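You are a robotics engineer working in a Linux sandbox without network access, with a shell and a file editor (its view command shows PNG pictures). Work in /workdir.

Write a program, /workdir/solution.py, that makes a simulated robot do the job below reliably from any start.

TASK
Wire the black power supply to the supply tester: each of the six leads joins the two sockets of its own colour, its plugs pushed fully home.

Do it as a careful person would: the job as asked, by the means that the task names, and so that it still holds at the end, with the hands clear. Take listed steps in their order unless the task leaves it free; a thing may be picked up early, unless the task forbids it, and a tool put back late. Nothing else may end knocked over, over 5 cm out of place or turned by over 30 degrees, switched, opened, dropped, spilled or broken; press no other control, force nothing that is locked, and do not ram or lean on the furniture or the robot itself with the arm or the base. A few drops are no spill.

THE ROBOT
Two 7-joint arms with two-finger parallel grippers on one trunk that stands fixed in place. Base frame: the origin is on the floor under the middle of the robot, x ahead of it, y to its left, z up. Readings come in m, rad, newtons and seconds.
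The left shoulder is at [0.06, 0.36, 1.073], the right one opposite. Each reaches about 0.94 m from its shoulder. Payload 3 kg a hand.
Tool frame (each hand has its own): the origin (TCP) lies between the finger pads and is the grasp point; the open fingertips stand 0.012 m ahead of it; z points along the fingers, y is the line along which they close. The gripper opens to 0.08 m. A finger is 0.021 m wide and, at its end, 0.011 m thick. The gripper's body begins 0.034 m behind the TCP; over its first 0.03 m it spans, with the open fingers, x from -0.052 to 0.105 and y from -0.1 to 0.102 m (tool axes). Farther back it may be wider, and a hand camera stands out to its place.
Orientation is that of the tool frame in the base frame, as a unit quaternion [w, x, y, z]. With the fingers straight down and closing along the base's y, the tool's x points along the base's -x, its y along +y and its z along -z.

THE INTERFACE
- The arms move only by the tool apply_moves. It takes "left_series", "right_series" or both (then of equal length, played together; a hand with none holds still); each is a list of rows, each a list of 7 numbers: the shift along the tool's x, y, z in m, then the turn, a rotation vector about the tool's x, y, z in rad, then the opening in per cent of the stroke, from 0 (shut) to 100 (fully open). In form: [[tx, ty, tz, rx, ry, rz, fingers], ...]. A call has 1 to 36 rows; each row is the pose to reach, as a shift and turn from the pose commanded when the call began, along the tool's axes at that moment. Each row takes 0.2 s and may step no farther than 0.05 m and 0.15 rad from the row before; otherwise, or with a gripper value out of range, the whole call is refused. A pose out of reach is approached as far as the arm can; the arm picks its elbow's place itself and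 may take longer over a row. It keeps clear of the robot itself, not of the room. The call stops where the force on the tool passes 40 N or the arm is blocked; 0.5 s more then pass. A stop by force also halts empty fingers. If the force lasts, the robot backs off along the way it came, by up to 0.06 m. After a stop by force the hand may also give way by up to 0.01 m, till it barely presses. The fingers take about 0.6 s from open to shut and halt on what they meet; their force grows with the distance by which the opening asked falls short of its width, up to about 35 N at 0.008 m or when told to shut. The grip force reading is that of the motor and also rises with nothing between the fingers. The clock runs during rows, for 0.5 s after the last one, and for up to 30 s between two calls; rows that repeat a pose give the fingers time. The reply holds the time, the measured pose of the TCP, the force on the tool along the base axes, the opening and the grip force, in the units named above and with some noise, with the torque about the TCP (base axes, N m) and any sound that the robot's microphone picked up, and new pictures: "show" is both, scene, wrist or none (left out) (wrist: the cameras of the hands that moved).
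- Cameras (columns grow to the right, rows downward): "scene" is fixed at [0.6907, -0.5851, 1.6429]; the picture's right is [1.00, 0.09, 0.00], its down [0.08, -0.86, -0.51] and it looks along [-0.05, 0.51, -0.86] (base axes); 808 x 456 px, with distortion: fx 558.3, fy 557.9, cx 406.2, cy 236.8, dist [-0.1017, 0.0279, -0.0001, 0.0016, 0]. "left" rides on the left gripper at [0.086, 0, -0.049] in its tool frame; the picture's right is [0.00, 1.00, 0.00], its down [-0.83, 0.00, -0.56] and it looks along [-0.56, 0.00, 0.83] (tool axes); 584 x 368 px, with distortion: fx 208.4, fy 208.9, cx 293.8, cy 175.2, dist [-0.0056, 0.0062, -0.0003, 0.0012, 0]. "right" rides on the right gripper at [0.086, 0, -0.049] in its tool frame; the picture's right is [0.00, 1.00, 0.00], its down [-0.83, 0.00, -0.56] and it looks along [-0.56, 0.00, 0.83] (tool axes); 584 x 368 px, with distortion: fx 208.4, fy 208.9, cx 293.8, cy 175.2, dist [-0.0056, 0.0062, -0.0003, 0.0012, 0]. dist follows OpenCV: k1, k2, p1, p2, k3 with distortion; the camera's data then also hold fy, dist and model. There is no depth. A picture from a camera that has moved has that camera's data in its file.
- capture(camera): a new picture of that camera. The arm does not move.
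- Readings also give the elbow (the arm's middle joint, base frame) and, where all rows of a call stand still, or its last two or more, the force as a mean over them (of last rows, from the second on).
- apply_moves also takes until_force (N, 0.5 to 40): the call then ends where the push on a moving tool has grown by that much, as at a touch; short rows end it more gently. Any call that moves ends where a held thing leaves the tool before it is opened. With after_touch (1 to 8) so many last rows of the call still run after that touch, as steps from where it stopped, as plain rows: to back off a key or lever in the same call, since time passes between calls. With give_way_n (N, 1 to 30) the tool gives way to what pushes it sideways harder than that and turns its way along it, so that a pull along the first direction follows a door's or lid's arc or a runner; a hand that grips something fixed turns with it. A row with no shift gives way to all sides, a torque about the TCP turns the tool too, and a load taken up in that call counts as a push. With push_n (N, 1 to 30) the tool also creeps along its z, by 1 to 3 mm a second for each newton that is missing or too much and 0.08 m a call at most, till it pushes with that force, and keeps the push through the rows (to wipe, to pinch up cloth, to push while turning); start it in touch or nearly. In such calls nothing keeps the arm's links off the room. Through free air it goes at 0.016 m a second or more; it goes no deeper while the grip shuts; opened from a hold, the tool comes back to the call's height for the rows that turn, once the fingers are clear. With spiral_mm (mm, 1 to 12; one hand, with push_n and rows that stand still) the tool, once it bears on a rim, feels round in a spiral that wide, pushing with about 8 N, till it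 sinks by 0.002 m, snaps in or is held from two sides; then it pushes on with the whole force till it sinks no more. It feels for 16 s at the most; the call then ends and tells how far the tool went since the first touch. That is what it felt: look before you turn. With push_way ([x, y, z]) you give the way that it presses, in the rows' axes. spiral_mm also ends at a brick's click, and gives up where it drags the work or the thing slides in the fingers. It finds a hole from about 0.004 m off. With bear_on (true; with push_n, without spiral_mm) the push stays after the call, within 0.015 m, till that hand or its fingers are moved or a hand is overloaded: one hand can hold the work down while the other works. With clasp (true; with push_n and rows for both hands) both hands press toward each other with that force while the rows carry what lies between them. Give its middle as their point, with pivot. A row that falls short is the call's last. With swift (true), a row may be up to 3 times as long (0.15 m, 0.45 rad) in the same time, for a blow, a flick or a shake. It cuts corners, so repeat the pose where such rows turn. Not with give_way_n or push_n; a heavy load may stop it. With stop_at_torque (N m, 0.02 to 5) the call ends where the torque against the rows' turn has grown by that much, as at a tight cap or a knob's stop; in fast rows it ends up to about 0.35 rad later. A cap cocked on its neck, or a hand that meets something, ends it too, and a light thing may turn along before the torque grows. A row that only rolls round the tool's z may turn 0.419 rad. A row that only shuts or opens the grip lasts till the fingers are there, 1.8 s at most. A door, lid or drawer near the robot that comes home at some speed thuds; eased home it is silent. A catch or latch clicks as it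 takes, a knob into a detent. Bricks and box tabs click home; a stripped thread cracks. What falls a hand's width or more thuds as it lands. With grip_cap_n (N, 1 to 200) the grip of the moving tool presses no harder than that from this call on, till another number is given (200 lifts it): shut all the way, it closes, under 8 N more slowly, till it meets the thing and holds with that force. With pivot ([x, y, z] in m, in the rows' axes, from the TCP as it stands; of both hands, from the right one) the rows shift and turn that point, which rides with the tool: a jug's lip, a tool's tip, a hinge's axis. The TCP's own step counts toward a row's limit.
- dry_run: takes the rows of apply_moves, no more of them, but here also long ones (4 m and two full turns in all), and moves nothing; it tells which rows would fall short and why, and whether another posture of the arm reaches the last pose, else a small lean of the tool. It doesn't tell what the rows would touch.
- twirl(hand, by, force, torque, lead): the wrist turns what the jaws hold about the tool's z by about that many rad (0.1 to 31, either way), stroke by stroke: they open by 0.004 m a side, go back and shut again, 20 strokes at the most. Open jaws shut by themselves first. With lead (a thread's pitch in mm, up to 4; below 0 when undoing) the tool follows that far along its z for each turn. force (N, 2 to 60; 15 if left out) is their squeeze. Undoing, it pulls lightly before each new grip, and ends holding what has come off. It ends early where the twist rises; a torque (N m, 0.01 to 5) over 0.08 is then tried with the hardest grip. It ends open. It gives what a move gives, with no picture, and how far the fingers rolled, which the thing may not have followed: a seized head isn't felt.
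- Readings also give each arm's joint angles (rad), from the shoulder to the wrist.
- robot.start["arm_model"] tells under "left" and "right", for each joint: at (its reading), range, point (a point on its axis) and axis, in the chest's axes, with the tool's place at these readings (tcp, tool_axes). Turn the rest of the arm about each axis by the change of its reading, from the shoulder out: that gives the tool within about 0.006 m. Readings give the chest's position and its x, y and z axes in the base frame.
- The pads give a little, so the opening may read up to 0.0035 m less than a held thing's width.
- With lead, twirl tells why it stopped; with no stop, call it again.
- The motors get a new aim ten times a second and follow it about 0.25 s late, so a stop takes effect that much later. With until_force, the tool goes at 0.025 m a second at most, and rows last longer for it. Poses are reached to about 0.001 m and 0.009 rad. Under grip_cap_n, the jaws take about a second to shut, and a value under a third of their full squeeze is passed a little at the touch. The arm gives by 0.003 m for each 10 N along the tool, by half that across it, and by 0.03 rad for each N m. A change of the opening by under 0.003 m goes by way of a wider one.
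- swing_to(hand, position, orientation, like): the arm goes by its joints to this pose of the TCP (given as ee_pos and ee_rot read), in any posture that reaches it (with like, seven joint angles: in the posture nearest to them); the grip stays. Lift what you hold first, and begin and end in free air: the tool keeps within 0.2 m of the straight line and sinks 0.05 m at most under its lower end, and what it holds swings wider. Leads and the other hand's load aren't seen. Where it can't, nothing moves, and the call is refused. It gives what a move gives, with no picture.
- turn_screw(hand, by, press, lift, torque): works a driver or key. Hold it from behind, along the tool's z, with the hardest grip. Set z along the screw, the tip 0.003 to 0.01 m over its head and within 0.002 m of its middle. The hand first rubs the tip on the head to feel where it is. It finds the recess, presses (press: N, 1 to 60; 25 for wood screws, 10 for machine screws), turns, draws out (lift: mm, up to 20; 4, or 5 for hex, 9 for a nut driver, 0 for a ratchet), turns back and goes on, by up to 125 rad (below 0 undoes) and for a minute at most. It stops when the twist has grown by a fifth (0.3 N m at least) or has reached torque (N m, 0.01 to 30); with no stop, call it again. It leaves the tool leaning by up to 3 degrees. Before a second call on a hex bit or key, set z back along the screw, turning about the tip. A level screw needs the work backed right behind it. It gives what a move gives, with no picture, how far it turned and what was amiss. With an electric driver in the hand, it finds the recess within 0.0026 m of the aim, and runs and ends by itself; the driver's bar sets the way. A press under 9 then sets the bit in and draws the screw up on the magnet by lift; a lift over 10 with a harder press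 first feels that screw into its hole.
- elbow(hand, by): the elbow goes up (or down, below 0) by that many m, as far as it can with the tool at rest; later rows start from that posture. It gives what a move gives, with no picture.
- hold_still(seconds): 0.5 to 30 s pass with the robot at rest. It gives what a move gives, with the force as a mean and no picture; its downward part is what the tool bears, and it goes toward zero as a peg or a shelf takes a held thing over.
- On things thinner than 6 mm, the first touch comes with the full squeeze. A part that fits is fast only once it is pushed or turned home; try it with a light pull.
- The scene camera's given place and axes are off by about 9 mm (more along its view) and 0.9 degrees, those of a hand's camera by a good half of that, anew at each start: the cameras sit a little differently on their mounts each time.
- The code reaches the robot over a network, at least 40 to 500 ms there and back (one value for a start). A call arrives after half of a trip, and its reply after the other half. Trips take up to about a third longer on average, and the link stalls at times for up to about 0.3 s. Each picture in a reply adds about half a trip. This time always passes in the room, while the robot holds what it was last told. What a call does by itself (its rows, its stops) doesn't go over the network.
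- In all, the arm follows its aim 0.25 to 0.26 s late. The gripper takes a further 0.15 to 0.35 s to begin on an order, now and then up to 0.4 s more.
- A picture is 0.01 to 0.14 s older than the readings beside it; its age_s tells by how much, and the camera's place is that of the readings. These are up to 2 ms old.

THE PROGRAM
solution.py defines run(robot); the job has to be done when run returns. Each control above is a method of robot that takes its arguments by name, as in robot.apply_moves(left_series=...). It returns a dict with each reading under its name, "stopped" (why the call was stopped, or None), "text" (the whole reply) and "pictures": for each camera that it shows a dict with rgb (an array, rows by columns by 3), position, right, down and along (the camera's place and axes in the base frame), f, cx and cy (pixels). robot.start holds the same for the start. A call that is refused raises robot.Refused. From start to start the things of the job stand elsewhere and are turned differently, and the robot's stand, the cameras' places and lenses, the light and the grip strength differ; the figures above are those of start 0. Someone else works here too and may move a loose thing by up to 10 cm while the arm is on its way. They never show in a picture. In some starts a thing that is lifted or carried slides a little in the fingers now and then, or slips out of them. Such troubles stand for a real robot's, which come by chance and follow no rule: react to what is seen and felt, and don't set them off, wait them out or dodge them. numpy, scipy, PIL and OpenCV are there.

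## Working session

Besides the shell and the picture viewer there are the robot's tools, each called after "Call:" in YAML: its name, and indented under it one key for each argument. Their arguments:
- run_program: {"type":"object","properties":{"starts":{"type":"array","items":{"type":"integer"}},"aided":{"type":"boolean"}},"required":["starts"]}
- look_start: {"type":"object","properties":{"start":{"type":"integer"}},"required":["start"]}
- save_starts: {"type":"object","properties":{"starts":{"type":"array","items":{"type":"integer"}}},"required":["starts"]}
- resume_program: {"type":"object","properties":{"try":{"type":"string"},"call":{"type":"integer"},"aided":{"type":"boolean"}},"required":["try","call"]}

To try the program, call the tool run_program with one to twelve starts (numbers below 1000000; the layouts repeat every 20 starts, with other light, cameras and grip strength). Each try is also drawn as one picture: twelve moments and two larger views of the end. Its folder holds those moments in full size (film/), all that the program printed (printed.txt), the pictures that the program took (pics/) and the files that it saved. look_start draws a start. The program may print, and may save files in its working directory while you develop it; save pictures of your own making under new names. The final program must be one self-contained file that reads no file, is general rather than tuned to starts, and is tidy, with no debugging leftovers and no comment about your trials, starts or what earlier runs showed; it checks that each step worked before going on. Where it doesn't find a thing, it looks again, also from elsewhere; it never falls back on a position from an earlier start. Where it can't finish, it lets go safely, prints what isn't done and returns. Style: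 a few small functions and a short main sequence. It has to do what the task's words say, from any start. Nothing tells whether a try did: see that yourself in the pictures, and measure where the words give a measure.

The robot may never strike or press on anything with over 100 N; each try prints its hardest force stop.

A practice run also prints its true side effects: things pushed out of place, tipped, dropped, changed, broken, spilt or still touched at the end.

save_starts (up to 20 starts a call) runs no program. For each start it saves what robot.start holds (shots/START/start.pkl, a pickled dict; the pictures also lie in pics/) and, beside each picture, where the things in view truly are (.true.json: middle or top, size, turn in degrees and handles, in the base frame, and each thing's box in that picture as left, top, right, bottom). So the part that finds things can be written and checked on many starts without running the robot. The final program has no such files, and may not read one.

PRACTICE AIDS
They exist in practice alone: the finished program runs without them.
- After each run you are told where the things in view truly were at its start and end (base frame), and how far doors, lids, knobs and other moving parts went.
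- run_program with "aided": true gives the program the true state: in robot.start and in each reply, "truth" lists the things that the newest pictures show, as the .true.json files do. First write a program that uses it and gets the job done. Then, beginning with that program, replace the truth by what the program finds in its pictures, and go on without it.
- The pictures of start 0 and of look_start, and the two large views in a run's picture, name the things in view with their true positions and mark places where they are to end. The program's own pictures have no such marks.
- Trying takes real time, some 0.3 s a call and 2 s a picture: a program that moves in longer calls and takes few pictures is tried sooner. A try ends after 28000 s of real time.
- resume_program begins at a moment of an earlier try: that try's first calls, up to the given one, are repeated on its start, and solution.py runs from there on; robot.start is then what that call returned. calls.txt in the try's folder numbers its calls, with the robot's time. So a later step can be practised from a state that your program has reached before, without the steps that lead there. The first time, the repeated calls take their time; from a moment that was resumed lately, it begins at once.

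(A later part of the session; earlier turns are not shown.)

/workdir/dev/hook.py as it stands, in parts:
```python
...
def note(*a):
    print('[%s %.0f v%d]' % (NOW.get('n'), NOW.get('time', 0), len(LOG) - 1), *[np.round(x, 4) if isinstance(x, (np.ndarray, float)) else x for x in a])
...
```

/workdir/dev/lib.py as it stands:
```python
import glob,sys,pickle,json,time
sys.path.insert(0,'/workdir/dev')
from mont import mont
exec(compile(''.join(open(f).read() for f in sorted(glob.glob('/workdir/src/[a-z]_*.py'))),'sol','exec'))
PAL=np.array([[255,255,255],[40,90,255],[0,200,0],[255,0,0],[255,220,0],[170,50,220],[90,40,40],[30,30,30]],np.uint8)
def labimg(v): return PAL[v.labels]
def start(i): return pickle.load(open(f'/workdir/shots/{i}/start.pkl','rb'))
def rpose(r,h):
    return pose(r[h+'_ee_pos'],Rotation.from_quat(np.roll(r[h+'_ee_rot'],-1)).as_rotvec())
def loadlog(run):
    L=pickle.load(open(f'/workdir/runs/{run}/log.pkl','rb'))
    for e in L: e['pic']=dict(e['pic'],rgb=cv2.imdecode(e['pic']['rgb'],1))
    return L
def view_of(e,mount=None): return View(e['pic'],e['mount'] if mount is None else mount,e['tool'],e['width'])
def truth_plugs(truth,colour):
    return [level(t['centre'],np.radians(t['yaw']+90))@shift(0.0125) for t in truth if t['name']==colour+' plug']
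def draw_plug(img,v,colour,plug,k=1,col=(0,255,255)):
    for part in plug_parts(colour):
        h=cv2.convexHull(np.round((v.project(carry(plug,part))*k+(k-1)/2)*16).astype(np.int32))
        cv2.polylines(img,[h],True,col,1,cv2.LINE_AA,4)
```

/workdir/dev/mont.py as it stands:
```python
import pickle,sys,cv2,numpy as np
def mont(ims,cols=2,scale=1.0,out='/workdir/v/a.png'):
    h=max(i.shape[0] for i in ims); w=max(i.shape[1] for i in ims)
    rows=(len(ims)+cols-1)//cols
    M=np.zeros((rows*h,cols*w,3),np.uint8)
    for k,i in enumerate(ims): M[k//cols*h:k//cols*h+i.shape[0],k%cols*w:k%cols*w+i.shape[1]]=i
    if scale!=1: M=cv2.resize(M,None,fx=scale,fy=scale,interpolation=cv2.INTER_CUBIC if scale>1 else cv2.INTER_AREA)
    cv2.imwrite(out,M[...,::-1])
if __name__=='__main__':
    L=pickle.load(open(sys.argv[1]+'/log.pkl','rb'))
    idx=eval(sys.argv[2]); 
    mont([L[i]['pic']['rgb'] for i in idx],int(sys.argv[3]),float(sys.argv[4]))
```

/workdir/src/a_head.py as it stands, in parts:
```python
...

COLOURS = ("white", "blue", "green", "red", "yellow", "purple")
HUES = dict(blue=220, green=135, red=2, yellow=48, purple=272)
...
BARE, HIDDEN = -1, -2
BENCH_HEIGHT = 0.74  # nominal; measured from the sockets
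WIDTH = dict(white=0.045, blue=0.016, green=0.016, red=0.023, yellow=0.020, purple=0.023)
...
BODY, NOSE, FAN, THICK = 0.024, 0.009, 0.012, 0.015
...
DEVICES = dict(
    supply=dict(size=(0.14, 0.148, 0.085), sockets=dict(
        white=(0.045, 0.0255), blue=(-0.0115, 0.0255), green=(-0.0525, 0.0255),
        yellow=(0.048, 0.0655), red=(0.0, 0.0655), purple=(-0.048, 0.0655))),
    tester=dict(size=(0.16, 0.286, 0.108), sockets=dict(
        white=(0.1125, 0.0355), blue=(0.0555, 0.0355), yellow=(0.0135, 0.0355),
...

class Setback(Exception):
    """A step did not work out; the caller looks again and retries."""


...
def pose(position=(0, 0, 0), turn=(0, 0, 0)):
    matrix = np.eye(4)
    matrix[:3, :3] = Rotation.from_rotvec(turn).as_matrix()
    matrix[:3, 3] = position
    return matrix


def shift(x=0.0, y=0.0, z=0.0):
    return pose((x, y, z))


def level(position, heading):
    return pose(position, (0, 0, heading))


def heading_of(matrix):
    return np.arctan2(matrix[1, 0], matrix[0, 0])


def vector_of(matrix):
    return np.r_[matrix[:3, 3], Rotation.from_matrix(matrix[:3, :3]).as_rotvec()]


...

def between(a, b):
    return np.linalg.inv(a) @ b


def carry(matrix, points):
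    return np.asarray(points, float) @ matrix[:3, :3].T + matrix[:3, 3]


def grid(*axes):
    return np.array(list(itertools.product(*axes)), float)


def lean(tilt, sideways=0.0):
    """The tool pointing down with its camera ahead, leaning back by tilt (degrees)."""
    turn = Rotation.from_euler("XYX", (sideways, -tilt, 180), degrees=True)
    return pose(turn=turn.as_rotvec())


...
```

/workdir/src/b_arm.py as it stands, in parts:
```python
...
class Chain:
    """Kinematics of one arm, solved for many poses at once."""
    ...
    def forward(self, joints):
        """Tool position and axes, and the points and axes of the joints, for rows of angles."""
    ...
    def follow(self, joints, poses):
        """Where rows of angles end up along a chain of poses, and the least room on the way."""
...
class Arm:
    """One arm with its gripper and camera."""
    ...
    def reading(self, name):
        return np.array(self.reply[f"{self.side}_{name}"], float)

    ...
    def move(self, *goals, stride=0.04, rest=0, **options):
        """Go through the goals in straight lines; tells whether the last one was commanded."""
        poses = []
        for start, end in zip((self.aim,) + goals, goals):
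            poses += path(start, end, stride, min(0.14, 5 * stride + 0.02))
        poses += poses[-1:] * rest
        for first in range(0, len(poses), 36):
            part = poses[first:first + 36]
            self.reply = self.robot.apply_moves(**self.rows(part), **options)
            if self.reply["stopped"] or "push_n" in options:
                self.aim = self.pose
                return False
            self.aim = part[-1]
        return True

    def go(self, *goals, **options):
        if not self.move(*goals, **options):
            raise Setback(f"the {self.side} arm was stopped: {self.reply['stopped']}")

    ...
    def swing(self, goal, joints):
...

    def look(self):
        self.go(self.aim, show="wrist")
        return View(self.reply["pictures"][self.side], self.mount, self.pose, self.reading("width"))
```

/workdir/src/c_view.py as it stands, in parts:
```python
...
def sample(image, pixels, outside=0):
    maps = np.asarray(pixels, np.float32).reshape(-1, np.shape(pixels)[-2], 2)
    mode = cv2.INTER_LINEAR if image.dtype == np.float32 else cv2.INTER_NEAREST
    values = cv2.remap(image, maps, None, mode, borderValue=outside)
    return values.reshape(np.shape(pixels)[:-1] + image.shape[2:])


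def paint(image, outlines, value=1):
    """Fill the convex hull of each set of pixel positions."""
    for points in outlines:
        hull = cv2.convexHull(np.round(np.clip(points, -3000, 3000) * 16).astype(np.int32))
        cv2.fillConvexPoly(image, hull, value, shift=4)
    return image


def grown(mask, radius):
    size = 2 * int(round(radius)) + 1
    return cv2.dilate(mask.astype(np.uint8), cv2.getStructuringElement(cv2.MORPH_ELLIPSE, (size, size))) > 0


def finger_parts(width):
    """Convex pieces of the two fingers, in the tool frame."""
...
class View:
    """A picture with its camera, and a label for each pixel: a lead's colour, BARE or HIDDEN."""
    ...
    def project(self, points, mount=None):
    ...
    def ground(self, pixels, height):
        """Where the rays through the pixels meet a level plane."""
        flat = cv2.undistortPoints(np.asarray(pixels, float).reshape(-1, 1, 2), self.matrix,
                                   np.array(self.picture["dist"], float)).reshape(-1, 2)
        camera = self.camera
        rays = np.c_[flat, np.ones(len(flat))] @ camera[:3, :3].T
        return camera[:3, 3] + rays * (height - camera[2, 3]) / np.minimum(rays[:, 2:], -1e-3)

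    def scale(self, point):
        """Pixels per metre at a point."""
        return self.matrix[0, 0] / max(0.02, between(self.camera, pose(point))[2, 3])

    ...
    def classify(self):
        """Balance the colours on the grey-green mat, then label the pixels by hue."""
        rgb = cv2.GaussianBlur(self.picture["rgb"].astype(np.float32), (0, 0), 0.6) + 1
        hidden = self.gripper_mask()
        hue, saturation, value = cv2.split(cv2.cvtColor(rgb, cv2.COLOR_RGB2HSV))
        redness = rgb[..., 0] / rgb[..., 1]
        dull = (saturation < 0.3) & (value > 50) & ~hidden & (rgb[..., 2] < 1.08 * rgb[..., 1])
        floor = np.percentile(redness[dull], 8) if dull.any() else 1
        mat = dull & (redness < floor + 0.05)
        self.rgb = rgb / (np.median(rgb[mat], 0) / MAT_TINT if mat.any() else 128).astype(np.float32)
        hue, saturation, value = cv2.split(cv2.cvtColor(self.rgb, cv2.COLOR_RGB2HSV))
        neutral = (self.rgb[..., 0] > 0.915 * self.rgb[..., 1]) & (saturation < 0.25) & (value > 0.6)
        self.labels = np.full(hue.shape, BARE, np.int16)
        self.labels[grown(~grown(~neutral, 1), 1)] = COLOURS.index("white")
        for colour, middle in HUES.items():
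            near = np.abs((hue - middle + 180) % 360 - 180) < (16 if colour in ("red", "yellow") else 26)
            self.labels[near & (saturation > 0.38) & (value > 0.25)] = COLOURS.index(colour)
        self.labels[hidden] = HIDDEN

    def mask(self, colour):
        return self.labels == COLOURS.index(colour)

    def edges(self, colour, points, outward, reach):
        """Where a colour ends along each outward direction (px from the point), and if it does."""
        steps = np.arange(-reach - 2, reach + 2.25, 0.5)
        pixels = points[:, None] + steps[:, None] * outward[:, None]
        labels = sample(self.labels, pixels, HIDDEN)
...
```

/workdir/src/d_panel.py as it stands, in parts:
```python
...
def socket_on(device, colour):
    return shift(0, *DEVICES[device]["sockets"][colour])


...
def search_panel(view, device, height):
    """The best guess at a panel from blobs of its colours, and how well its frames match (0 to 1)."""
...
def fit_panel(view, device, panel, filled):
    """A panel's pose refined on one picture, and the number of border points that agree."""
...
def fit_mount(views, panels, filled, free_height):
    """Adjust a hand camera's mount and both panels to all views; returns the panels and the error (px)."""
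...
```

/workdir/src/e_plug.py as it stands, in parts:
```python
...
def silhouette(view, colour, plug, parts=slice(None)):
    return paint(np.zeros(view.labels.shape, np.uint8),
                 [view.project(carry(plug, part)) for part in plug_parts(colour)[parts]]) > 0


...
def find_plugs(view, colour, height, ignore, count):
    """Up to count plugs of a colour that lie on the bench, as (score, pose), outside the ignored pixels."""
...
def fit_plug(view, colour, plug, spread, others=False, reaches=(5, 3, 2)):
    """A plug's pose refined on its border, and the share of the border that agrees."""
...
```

View /workdir/v/a.png

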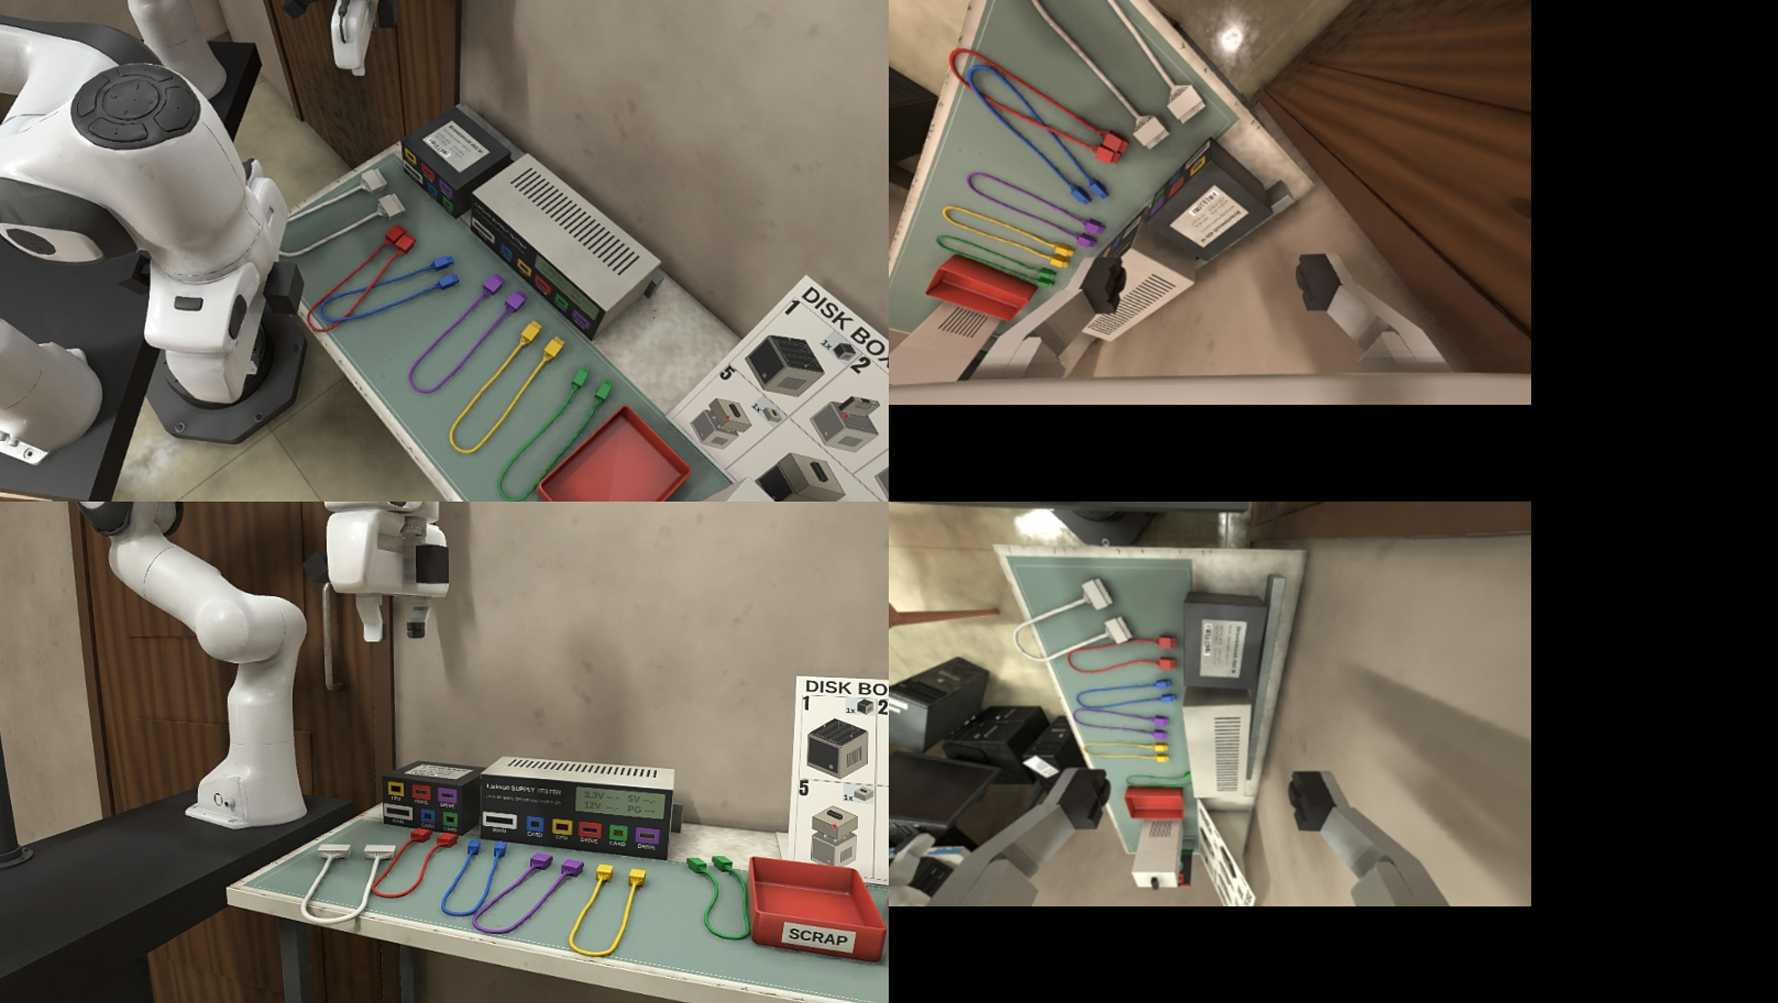

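```bash
cd /workdir; cat > dev/t8.py <<'E'
from lib import *
np.set_printoptions(suppress=True,linewidth=200,precision=3)
s=start(0)
for side in ('left','right'):
    c=Chain(s,side); print(c.limits.T)
    for q in ([0,-0.75,0,2.1,0,1.5,0],[0,-0.75,0,2.3,0,1.55,0],[-0.5,-0.7,0,2.3,0,1.5,0],[0,-0.6,0,2.3,0,1.45,0]):
        tip,tool,pts,ax=c.forward(np.array([q],float)); print(side,q,tip[0],tool[0][:,2],tool[0][:,0],pts[0][3])
E
python3 dev/t8.py
```

```text
[[-2.862 -1.728 -2.862  0.105 -2.862 -0.576 -3.648]
 [ 2.862  1.728  2.862  3.037  2.862  3.124  2.077]]
left [0, -0.75, 0, 2.1, 0, 1.5, 0] [0.405 0.36  1.352] [ 0.287  0.    -0.958] [-0.958  0.    -0.287] [-0.095  0.36   1.36 ]
left [0, -0.75, 0, 2.3, 0, 1.55, 0] [0.384 0.36  1.248] [ 0.041  0.    -0.999] [-0.999  0.    -0.041] [-0.095  0.36   1.36 ]
left [-0.5, -0.7, 0, 2.3, 0, 1.5, 0] [0.36  0.524 1.236] [ 0.036  0.02  -0.999] [-0.877 -0.479 -0.041] [-0.063  0.293  1.368]
left [0, -0.6, 0, 2.3, 0, 1.45, 0] [0.427 0.36  1.205] [-0.009  0.    -1.   ] [-1.     0.     0.009] [-0.05  0.36  1.38]
[[-2.862 -1.728 -2.862  0.105 -2.862 -0.576 -3.648]
 [ 2.862  1.728  2.862  3.037  2.862  3.124  2.077]]
right [0, -0.75, 0, 2.1, 0, 1.5, 0] [ 0.405 -0.36   1.352] [ 0.287  0.    -0.958] [-0.958  0.    -0.287] [-0.095 -0.36   1.36 ]
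right [0, -0.75, 0, 2.3, 0, 1.55, 0] [ 0.384 -0.36   1.248] [ 0.042  0.    -0.999] [-0.999  0.    -0.042] [-0.095 -0.36   1.36 ]
right [-0.5, -0.7, 0, 2.3, 0, 1.5, 0] [ 0.36  -0.524  1.236] [ 0.037 -0.02  -0.999] [-0.877  0.479 -0.042] [-0.063 -0.293  1.368]
right [0, -0.6, 0, 2.3, 0, 1.45, 0] [ 0.427 -0.36   1.205] [-0.008  0.    -1.   ] [-1.     0.     0.008] [-0.05 -0.36  1.38]
```

```bash
cd /workdir; python3 - <<'E'
import re
p='src/a_head.py'; s=open(p).read()
s=s.replace('''

class Setback''','''TRAY_HEIGHT, WALL = 0.033, 0.17  # the wall's least distance behind the panels

# Points on the palm, the camera and the box opposite it, in the tool frame.
HAND = [((-0.02, 0, 0.018), np.linspace(-0.102, 0.102, 21), (-0.037,)),
        ((-0.031, 0.031), np.linspace(-0.102, 0.102, 21), (-0.07, -0.11)),
        (np.linspace(0.071, 0.105, 5), (-0.022, 0, 0.022), (-0.04, -0.06, -0.085)),
        ((-0.052, -0.031), (-0.025, 0, 0.025), (-0.034, -0.08))]
CARRY, HOVER, SAFE = 0.095, 0.075, 0.14  # heights of the tool over the bench


class Setback''')
s=s.replace('''def between(a, b):''','''def raised(matrix, height):
    return shift(z=max(0.0, height - matrix[2, 3])) @ matrix


def distance(a, b):
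    return np.linalg.norm(a[:3, 3] - b[:3, 3])


def between(a, b):''')
s=s.replace('''COLOURS = ("white", "blue", "green", "red", "yellow", "purple")''','''COLOURS = ("blue", "white", "green", "yellow", "red", "purple")  # the supply's lower row first''')
open(p,'w').write(s)

p='src/b_arm.py'; s=open(p).read()
s=s.replace('''            if self.reply["stopped"] or "push_n" in options:''','''            if self.reply["stopped"] or "push_n" in options:''')
s=s.replace('''    def look(self):
        self.go(self.aim, show="wrist")
        return View(self.reply["pictures"][self.side], self.mount, self.pose, self.reading("width"))
''','''    def look(self, *goals, **options):
        """Go through the goals, come to rest and take a picture."""
        if goals:
            self.go(*goals, **options)
        self.go(self.aim, show="wrist")
        return View(self.reply["pictures"][self.side], self.mount, self.pose, self.reading("width"))
''')
open(p,'w').write(s)
E
cat > src/f_bench.py <<'E'
# ---------------------------------------------------------------- the bench

class Bench:
    """What is known of the devices, the scrap tray and the plugs that are home."""

    def __init__(self, tester):
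        self.panels, self.filled, self.tray = dict(tester=tester), set(), []

    @property
    def frame(self):
        return self.panels["tester"]

    @property
    def height(self):
        return self.frame[2, 3]

    def local(self, matrix):
        return between(self.frame, matrix)

    def socket(self, device, colour):
        return self.panels[device] @ socket_on(device, colour)

    def missing(self, colour):
        return [device for device in DEVICES if (device, colour) not in self.filled]

    def boxes(self):
        """Everything solid that stands on the bench, as (pose of its foot, size)."""
        boxes = [(panel @ shift(DEVICES[name]["size"][0] / 2), DEVICES[name]["size"]) for name, panel in self.panels.items()]
        for device, colour in self.filled:
            y, z = DEVICES[device]["sockets"][colour]
            boxes.append((self.panels[device] @ shift(-BODY / 2, y), (BODY, WIDTH[colour], z + THICK / 2)))
        return boxes + self.tray

    def clearance(self, tool, opening):
        """How far the hand is from the nearest solid thing."""
        points = carry(tool, np.concatenate([grid(*axes) for axes in HAND] + finger_parts(opening)))
        gaps = [WALL - carry(np.linalg.inv(self.frame), points)[:, 0].max()]
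        for foot, size in self.boxes():
            gaps.append((np.abs(carry(np.linalg.inv(foot), points)) - np.multiply(size, (0.5, 0.5, 1))).max(1).min())
        return min(gaps)

    def track(self, view, device):
        """Follow a device that may have been pushed; tells whether the picture shows its panel."""
        panel, count = fit_panel(view, device, self.panels[device], self.filled)
        if count < 30:
            guess, score = search_panel(view, device, self.height)
            if score > 0.45:
                panel, count = max((panel, count), fit_panel(view, device, guess, self.filled), key=lambda match: match[1])
        note("track", device, count, vector_of(between(self.panels[device], panel))[[0, 1, 5]])
        if count >= 16:
            self.panels[device] = panel
        return count >= 16

    def find_tray(self, view):
        """The tray is the one red thing that is far broader than a plug."""
        radius = 0.022 * view.scale(self.frame[:3, 3])
        broad = grown(~grown(~view.mask("red"), radius), radius) & view.over_mat(0.05)
        if broad.any():
            pixels = np.argwhere(broad)[::7, ::-1]
            middle, size, turn = cv2.minAreaRect(np.float32(view.ground(pixels, self.height + 0.7 * TRAY_HEIGHT)[:, :2]))
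            if not self.tray or np.prod(size) > 0.8 * np.prod(self.tray[0][1][:2]):
                self.tray = [(level((*middle, self.height), np.radians(turn)), (*size, TRAY_HEIGHT))]

    def background(self, view, colour):
        """The pixels in which no loose plug of a colour is to be sought."""
        solids = [(foot, size) for foot, size in self.boxes() if size[0] > BODY]
        shapes = [view.project(carry(foot, grid((-0.5, 0.5), (-0.5, 0.5), (0, 1)) * size)) for foot, size in solids]
        mask = paint(np.zeros(view.labels.shape, np.uint8), shapes) > 0
        for device in set(DEVICES) - set(self.missing(colour)):
            mask |= silhouette(view, colour, self.socket(device, colour), slice(0, 3))
        return grown(mask, 2) | ~view.over_mat(0.0 if colour == "white" else 0.02)

    def loose_plugs(self, view, colour):
        """The plugs of a colour that a picture shows lying on the bench."""
        found = find_plugs(view, colour, self.height, self.background(view, colour), len(self.missing(colour)))
        plugs = []
        for k, (score, plug) in enumerate(found):
            twin = silhouette(view, colour, found[1 - k][1]) if len(found) > 1 else False
            plug, share = fit_plug(view, colour, plug, (0.003, 0.003, 0.0005, 0.03, 0.05, 0.1), twin)
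            note("plug", colour, score, share, vector_of(self.local(plug)), truth_error(colour, plug))
            if score + share > 1.05:
                plugs.append(level((*plug[:2, 3], self.height + THICK / 2), heading_of(plug)))
        return plugs

    def shows_home(self, view, device, colour):
        """Whether a plug's body covers the place before its socket; None if that place is hidden."""
        half = WIDTH[colour] / 2 - 0.003
        top = grid(np.linspace(0.003 - BODY, -0.008, 5), np.linspace(-half, half, 5), (THICK / 2,))
        labels = sample(view.labels, view.project(carry(self.socket(device, colour), top)), HIDDEN)
        own, bare = (labels == COLOURS.index(colour)).mean(), (labels == BARE).mean()
        return own > bare if own + bare > 0.5 else None


E
cat > src/g_crew.py <<'E'
# ---------------------------------------------------------------- two arms at one bench

class Crew:
    """Both arms; one works over the bench while the other waits by its shoulder."""

    LOOKOUTS = ((0.45, 0.0, 0.0), (0.45, -0.3, 1.2), (0.45, -0.3, -1.2), (0.35, -0.1, 2.4))
    SIGHTS = ((-0.16, 0.05, 0.13, -22, 45), (-0.16, -0.05, 0.13, 22, 45), (-0.15, 0.0, 0.10, 0, 55),
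              (-0.21, 0.05, 0.16, 0, 40), (-0.17, 0.0, 0.22, 0, 25))

    def __init__(self, robot):
        self.arms = [Arm(robot, side) for side in ("left", "right")]
        self.active, self.parked = None, []
        pictures = robot.start["pictures"]
        views = [View(pictures[arm.side], arm.mount, arm.pose) for arm in self.arms[::-1]]
        self.bench = Bench(self.find_tester(views + [View(pictures["scene"])]))

    def find_tester(self, views):
        """A first idea of where the tester stands, from the given pictures or else from further ones."""
        arm = self.arms[1]
        more = (arm.look(level((x, y, 1.2), turn) @ pose(turn=(0, np.pi, 0))) for x, y, turn in self.LOOKOUTS)
        for view in itertools.chain(views, more):
            panel, score = search_panel(view, "tester", BENCH_HEIGHT)
            if score > 0.7:
                return panel
        raise Setback("the tester is nowhere to be seen")

    def aloft(self, tool):
        """The tool drawn up and away from the wall, where the arm can swing."""
        back = min(0.0, -0.12 - self.bench.local(tool)[0, 3])
        return pose(back * self.bench.frame[:3, 0]) @ raised(tool, self.bench.height + 0.22)

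    def route(self, start, goal):
        if distance(start, goal) < 0.001:
            return [goal]
        return [raised(tool, self.bench.height + SAFE) for tool in (start, goal)] + [goal]

    def plan(self, poses):
        """The arm that best follows a chain of poses, and the posture it must swing to first, if any."""
        options = []
        for arm in sorted(self.arms, key=lambda arm: arm is not self.active):
            entry = self.aloft(poses[0])
            starts, room = (part[0] for part in arm.chain.postures(entry[None]))
            joints, least = arm.chain.follow(starts, [entry, poses[0]])
            ways = list(zip(starts, joints, np.minimum(room, least), [0.1 * (arm is self.active)] * len(starts)))
            if arm is self.active:
                joints, least = arm.chain.follow(arm.reading("joint angles")[None], [arm.aim] + self.route(arm.aim, poses[0]))
                ways.append((None, joints[0], least[0], 0.2))
            ways = [way for way in ways if way[2] > 0.02]
            ahead = arm.chain.follow(np.array([way[1] for way in ways]), poses)[1] if ways else []
            options += [(min(room, least, 0.3) + bonus, arm, start)
                        for (start, _, room, bonus), least in zip(ways, ahead) if least > 0.02]
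            if options and max(option[0] for option in options) > 0.3:
                break
        return max(options, key=lambda option: option[0])[1:] if options else None

    def reachable(self, tools):
        """For each pose, whether some arm reaches it with room to spare."""
        return np.max([arm.chain.postures(np.array(tools))[1].max(1) for arm in self.arms], 0) > 0.08

    def park(self, arm):
        postures = np.array([[turn, -0.8, 0, 2.35, 0, 1.55, -0.8] for turn in np.arange(-0.6, 1.3, 0.1)])
        tips, tools = arm.chain.forward(postures)[:2]
        k = np.argmax(carry(np.linalg.inv(self.bench.frame), tips)[:, 0] < -0.04)
        arm.move(raised(arm.aim, self.bench.height + SAFE), self.aloft(arm.aim))
        arm.swing(pose(tips[k], Rotation.from_matrix(tools[k]).as_rotvec()), postures[k])

    def travel(self, arm, start, goal):
        """Take an arm to a goal, by way of a swing to the start posture if there is one."""
        if arm is not self.active:
            self.park(self.arms[arm is self.arms[0]])
            self.active = arm
        if start is not None:
            arm.move(raised(arm.aim, self.bench.height + SAFE), self.aloft(arm.aim))
            arm.swing(self.aloft(goal), start)
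        arm.go(*self.route(arm.aim, goal))
        note("travel", arm.side, start is not None, distance(arm.pose, goal), arm.reading("joint angles").round(1))
        if distance(arm.pose, goal) > 0.01:
            raise Setback(f"the {arm.side} arm fell short of its goal")

    def approach(self, poses):
        """Bring a suitable arm, its camera measured, to the first pose of a chain; None if none can follow it."""
        plan = self.plan(poses)
        if plan and not plan[0].calibrated:
            self.calibrate(plan[0])
            plan = self.plan(poses)
        if plan:
            self.travel(*plan, poses[0])
            return plan[0]

    def calibrate(self, arm):
        """Look at the panels from several sides to learn how the hand's camera sits."""
        bench, views = self.bench, []
        middle = np.clip(bench.local(pose(arm.chain.points[0]))[1, 3] - 0.45, 0.07, 0.17)
        everyone, self.arms = self.arms, self.arms
        for x, y, z, turn, tilt in self.SIGHTS:
            goal = bench.frame @ level((x, middle + y, z), np.radians(turn)) @ lean(tilt)
            plan = self.plan([goal], [arm])
            if plan:
                self.travel(*plan, goal)
                views.append(arm.look())
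        if len(views) < 2:
            raise Setback(f"the {arm.side} arm cannot get a look at the panels")
        for device in DEVICES:
            panel, score = max((search_panel(view, device, bench.height) for view in views), key=lambda match: match[1])
            if score > 0.7 or device not in bench.panels and score > 0.4:
                bench.panels[device] = panel
        if len(bench.panels) < len(DEVICES):
            raise Setback("the supply is nowhere to be seen")
        panels, error = fit_mount(views, bench.panels, bench.filled, not any(a.calibrated for a in self.arms))
        note("mount", arm.side, len(views), arm.mount, error, [vector_of(p)[[0, 1, 2, 5]].round(4) for p in panels.values()])
        if error > 0.6:
            arm.mount[:] = 0
            raise Setback(f"the {arm.side} camera's pictures of the panels do not agree")
        bench.panels, arm.calibrated = panels, True


E
python3 - <<'E'
p='/workdir/src/g_crew.py'; s=open(p).read()
s=s.replace("        everyone, self.arms = self.arms, self.arms\n","")
s=s.replace("def plan(self, poses):","def plan(self, poses, arms=None):").replace("for arm in sorted(self.arms, key","for arm in sorted(arms or self.arms, key")
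s=s.replace("self.active, self.parked = None, []","self.active = None")
open(p,'w').write(s)
p='/workdir/src/c_view.py'; s=open(p).read()
s=s.replace('''        self.labels[hidden] = HIDDEN
''','''        self.labels[hidden] = HIDDEN
        self.mat = (np.abs(hue - 160) < 45) & (saturation > 0.1) & (saturation < 0.3) & (value > 0.5) & ~hidden

    def over_mat(self, margin):
        """The pixels within the mat's outline, widened by about margin (m)."""
        solid = np.argwhere(~grown(~self.mat, 4))[:, ::-1]
        outline = paint(np.zeros(self.mat.shape, np.uint8), [solid] if len(solid) else [])
        return grown(outline, 4 + 800 * margin)
''')
open(p,'w').write(s)
E
cat > dev/t9.py <<'E'
from lib import *
ims=[]
for run,idx in (('005_start0',(2,7,11)),('005_start16',(2,4,7))):
    L=loadlog(run)
    for i in idx:
        v=view_of(L[i]); im=labimg(v).copy(); im[v.mat]=(60,110,100); im[~v.over_mat(0)]//=2
        ims+=[L[i]['pic']['rgb'],im]
mont(ims,4,0.8)
E
python3 dev/t9.py
```

```text
(no output)
```

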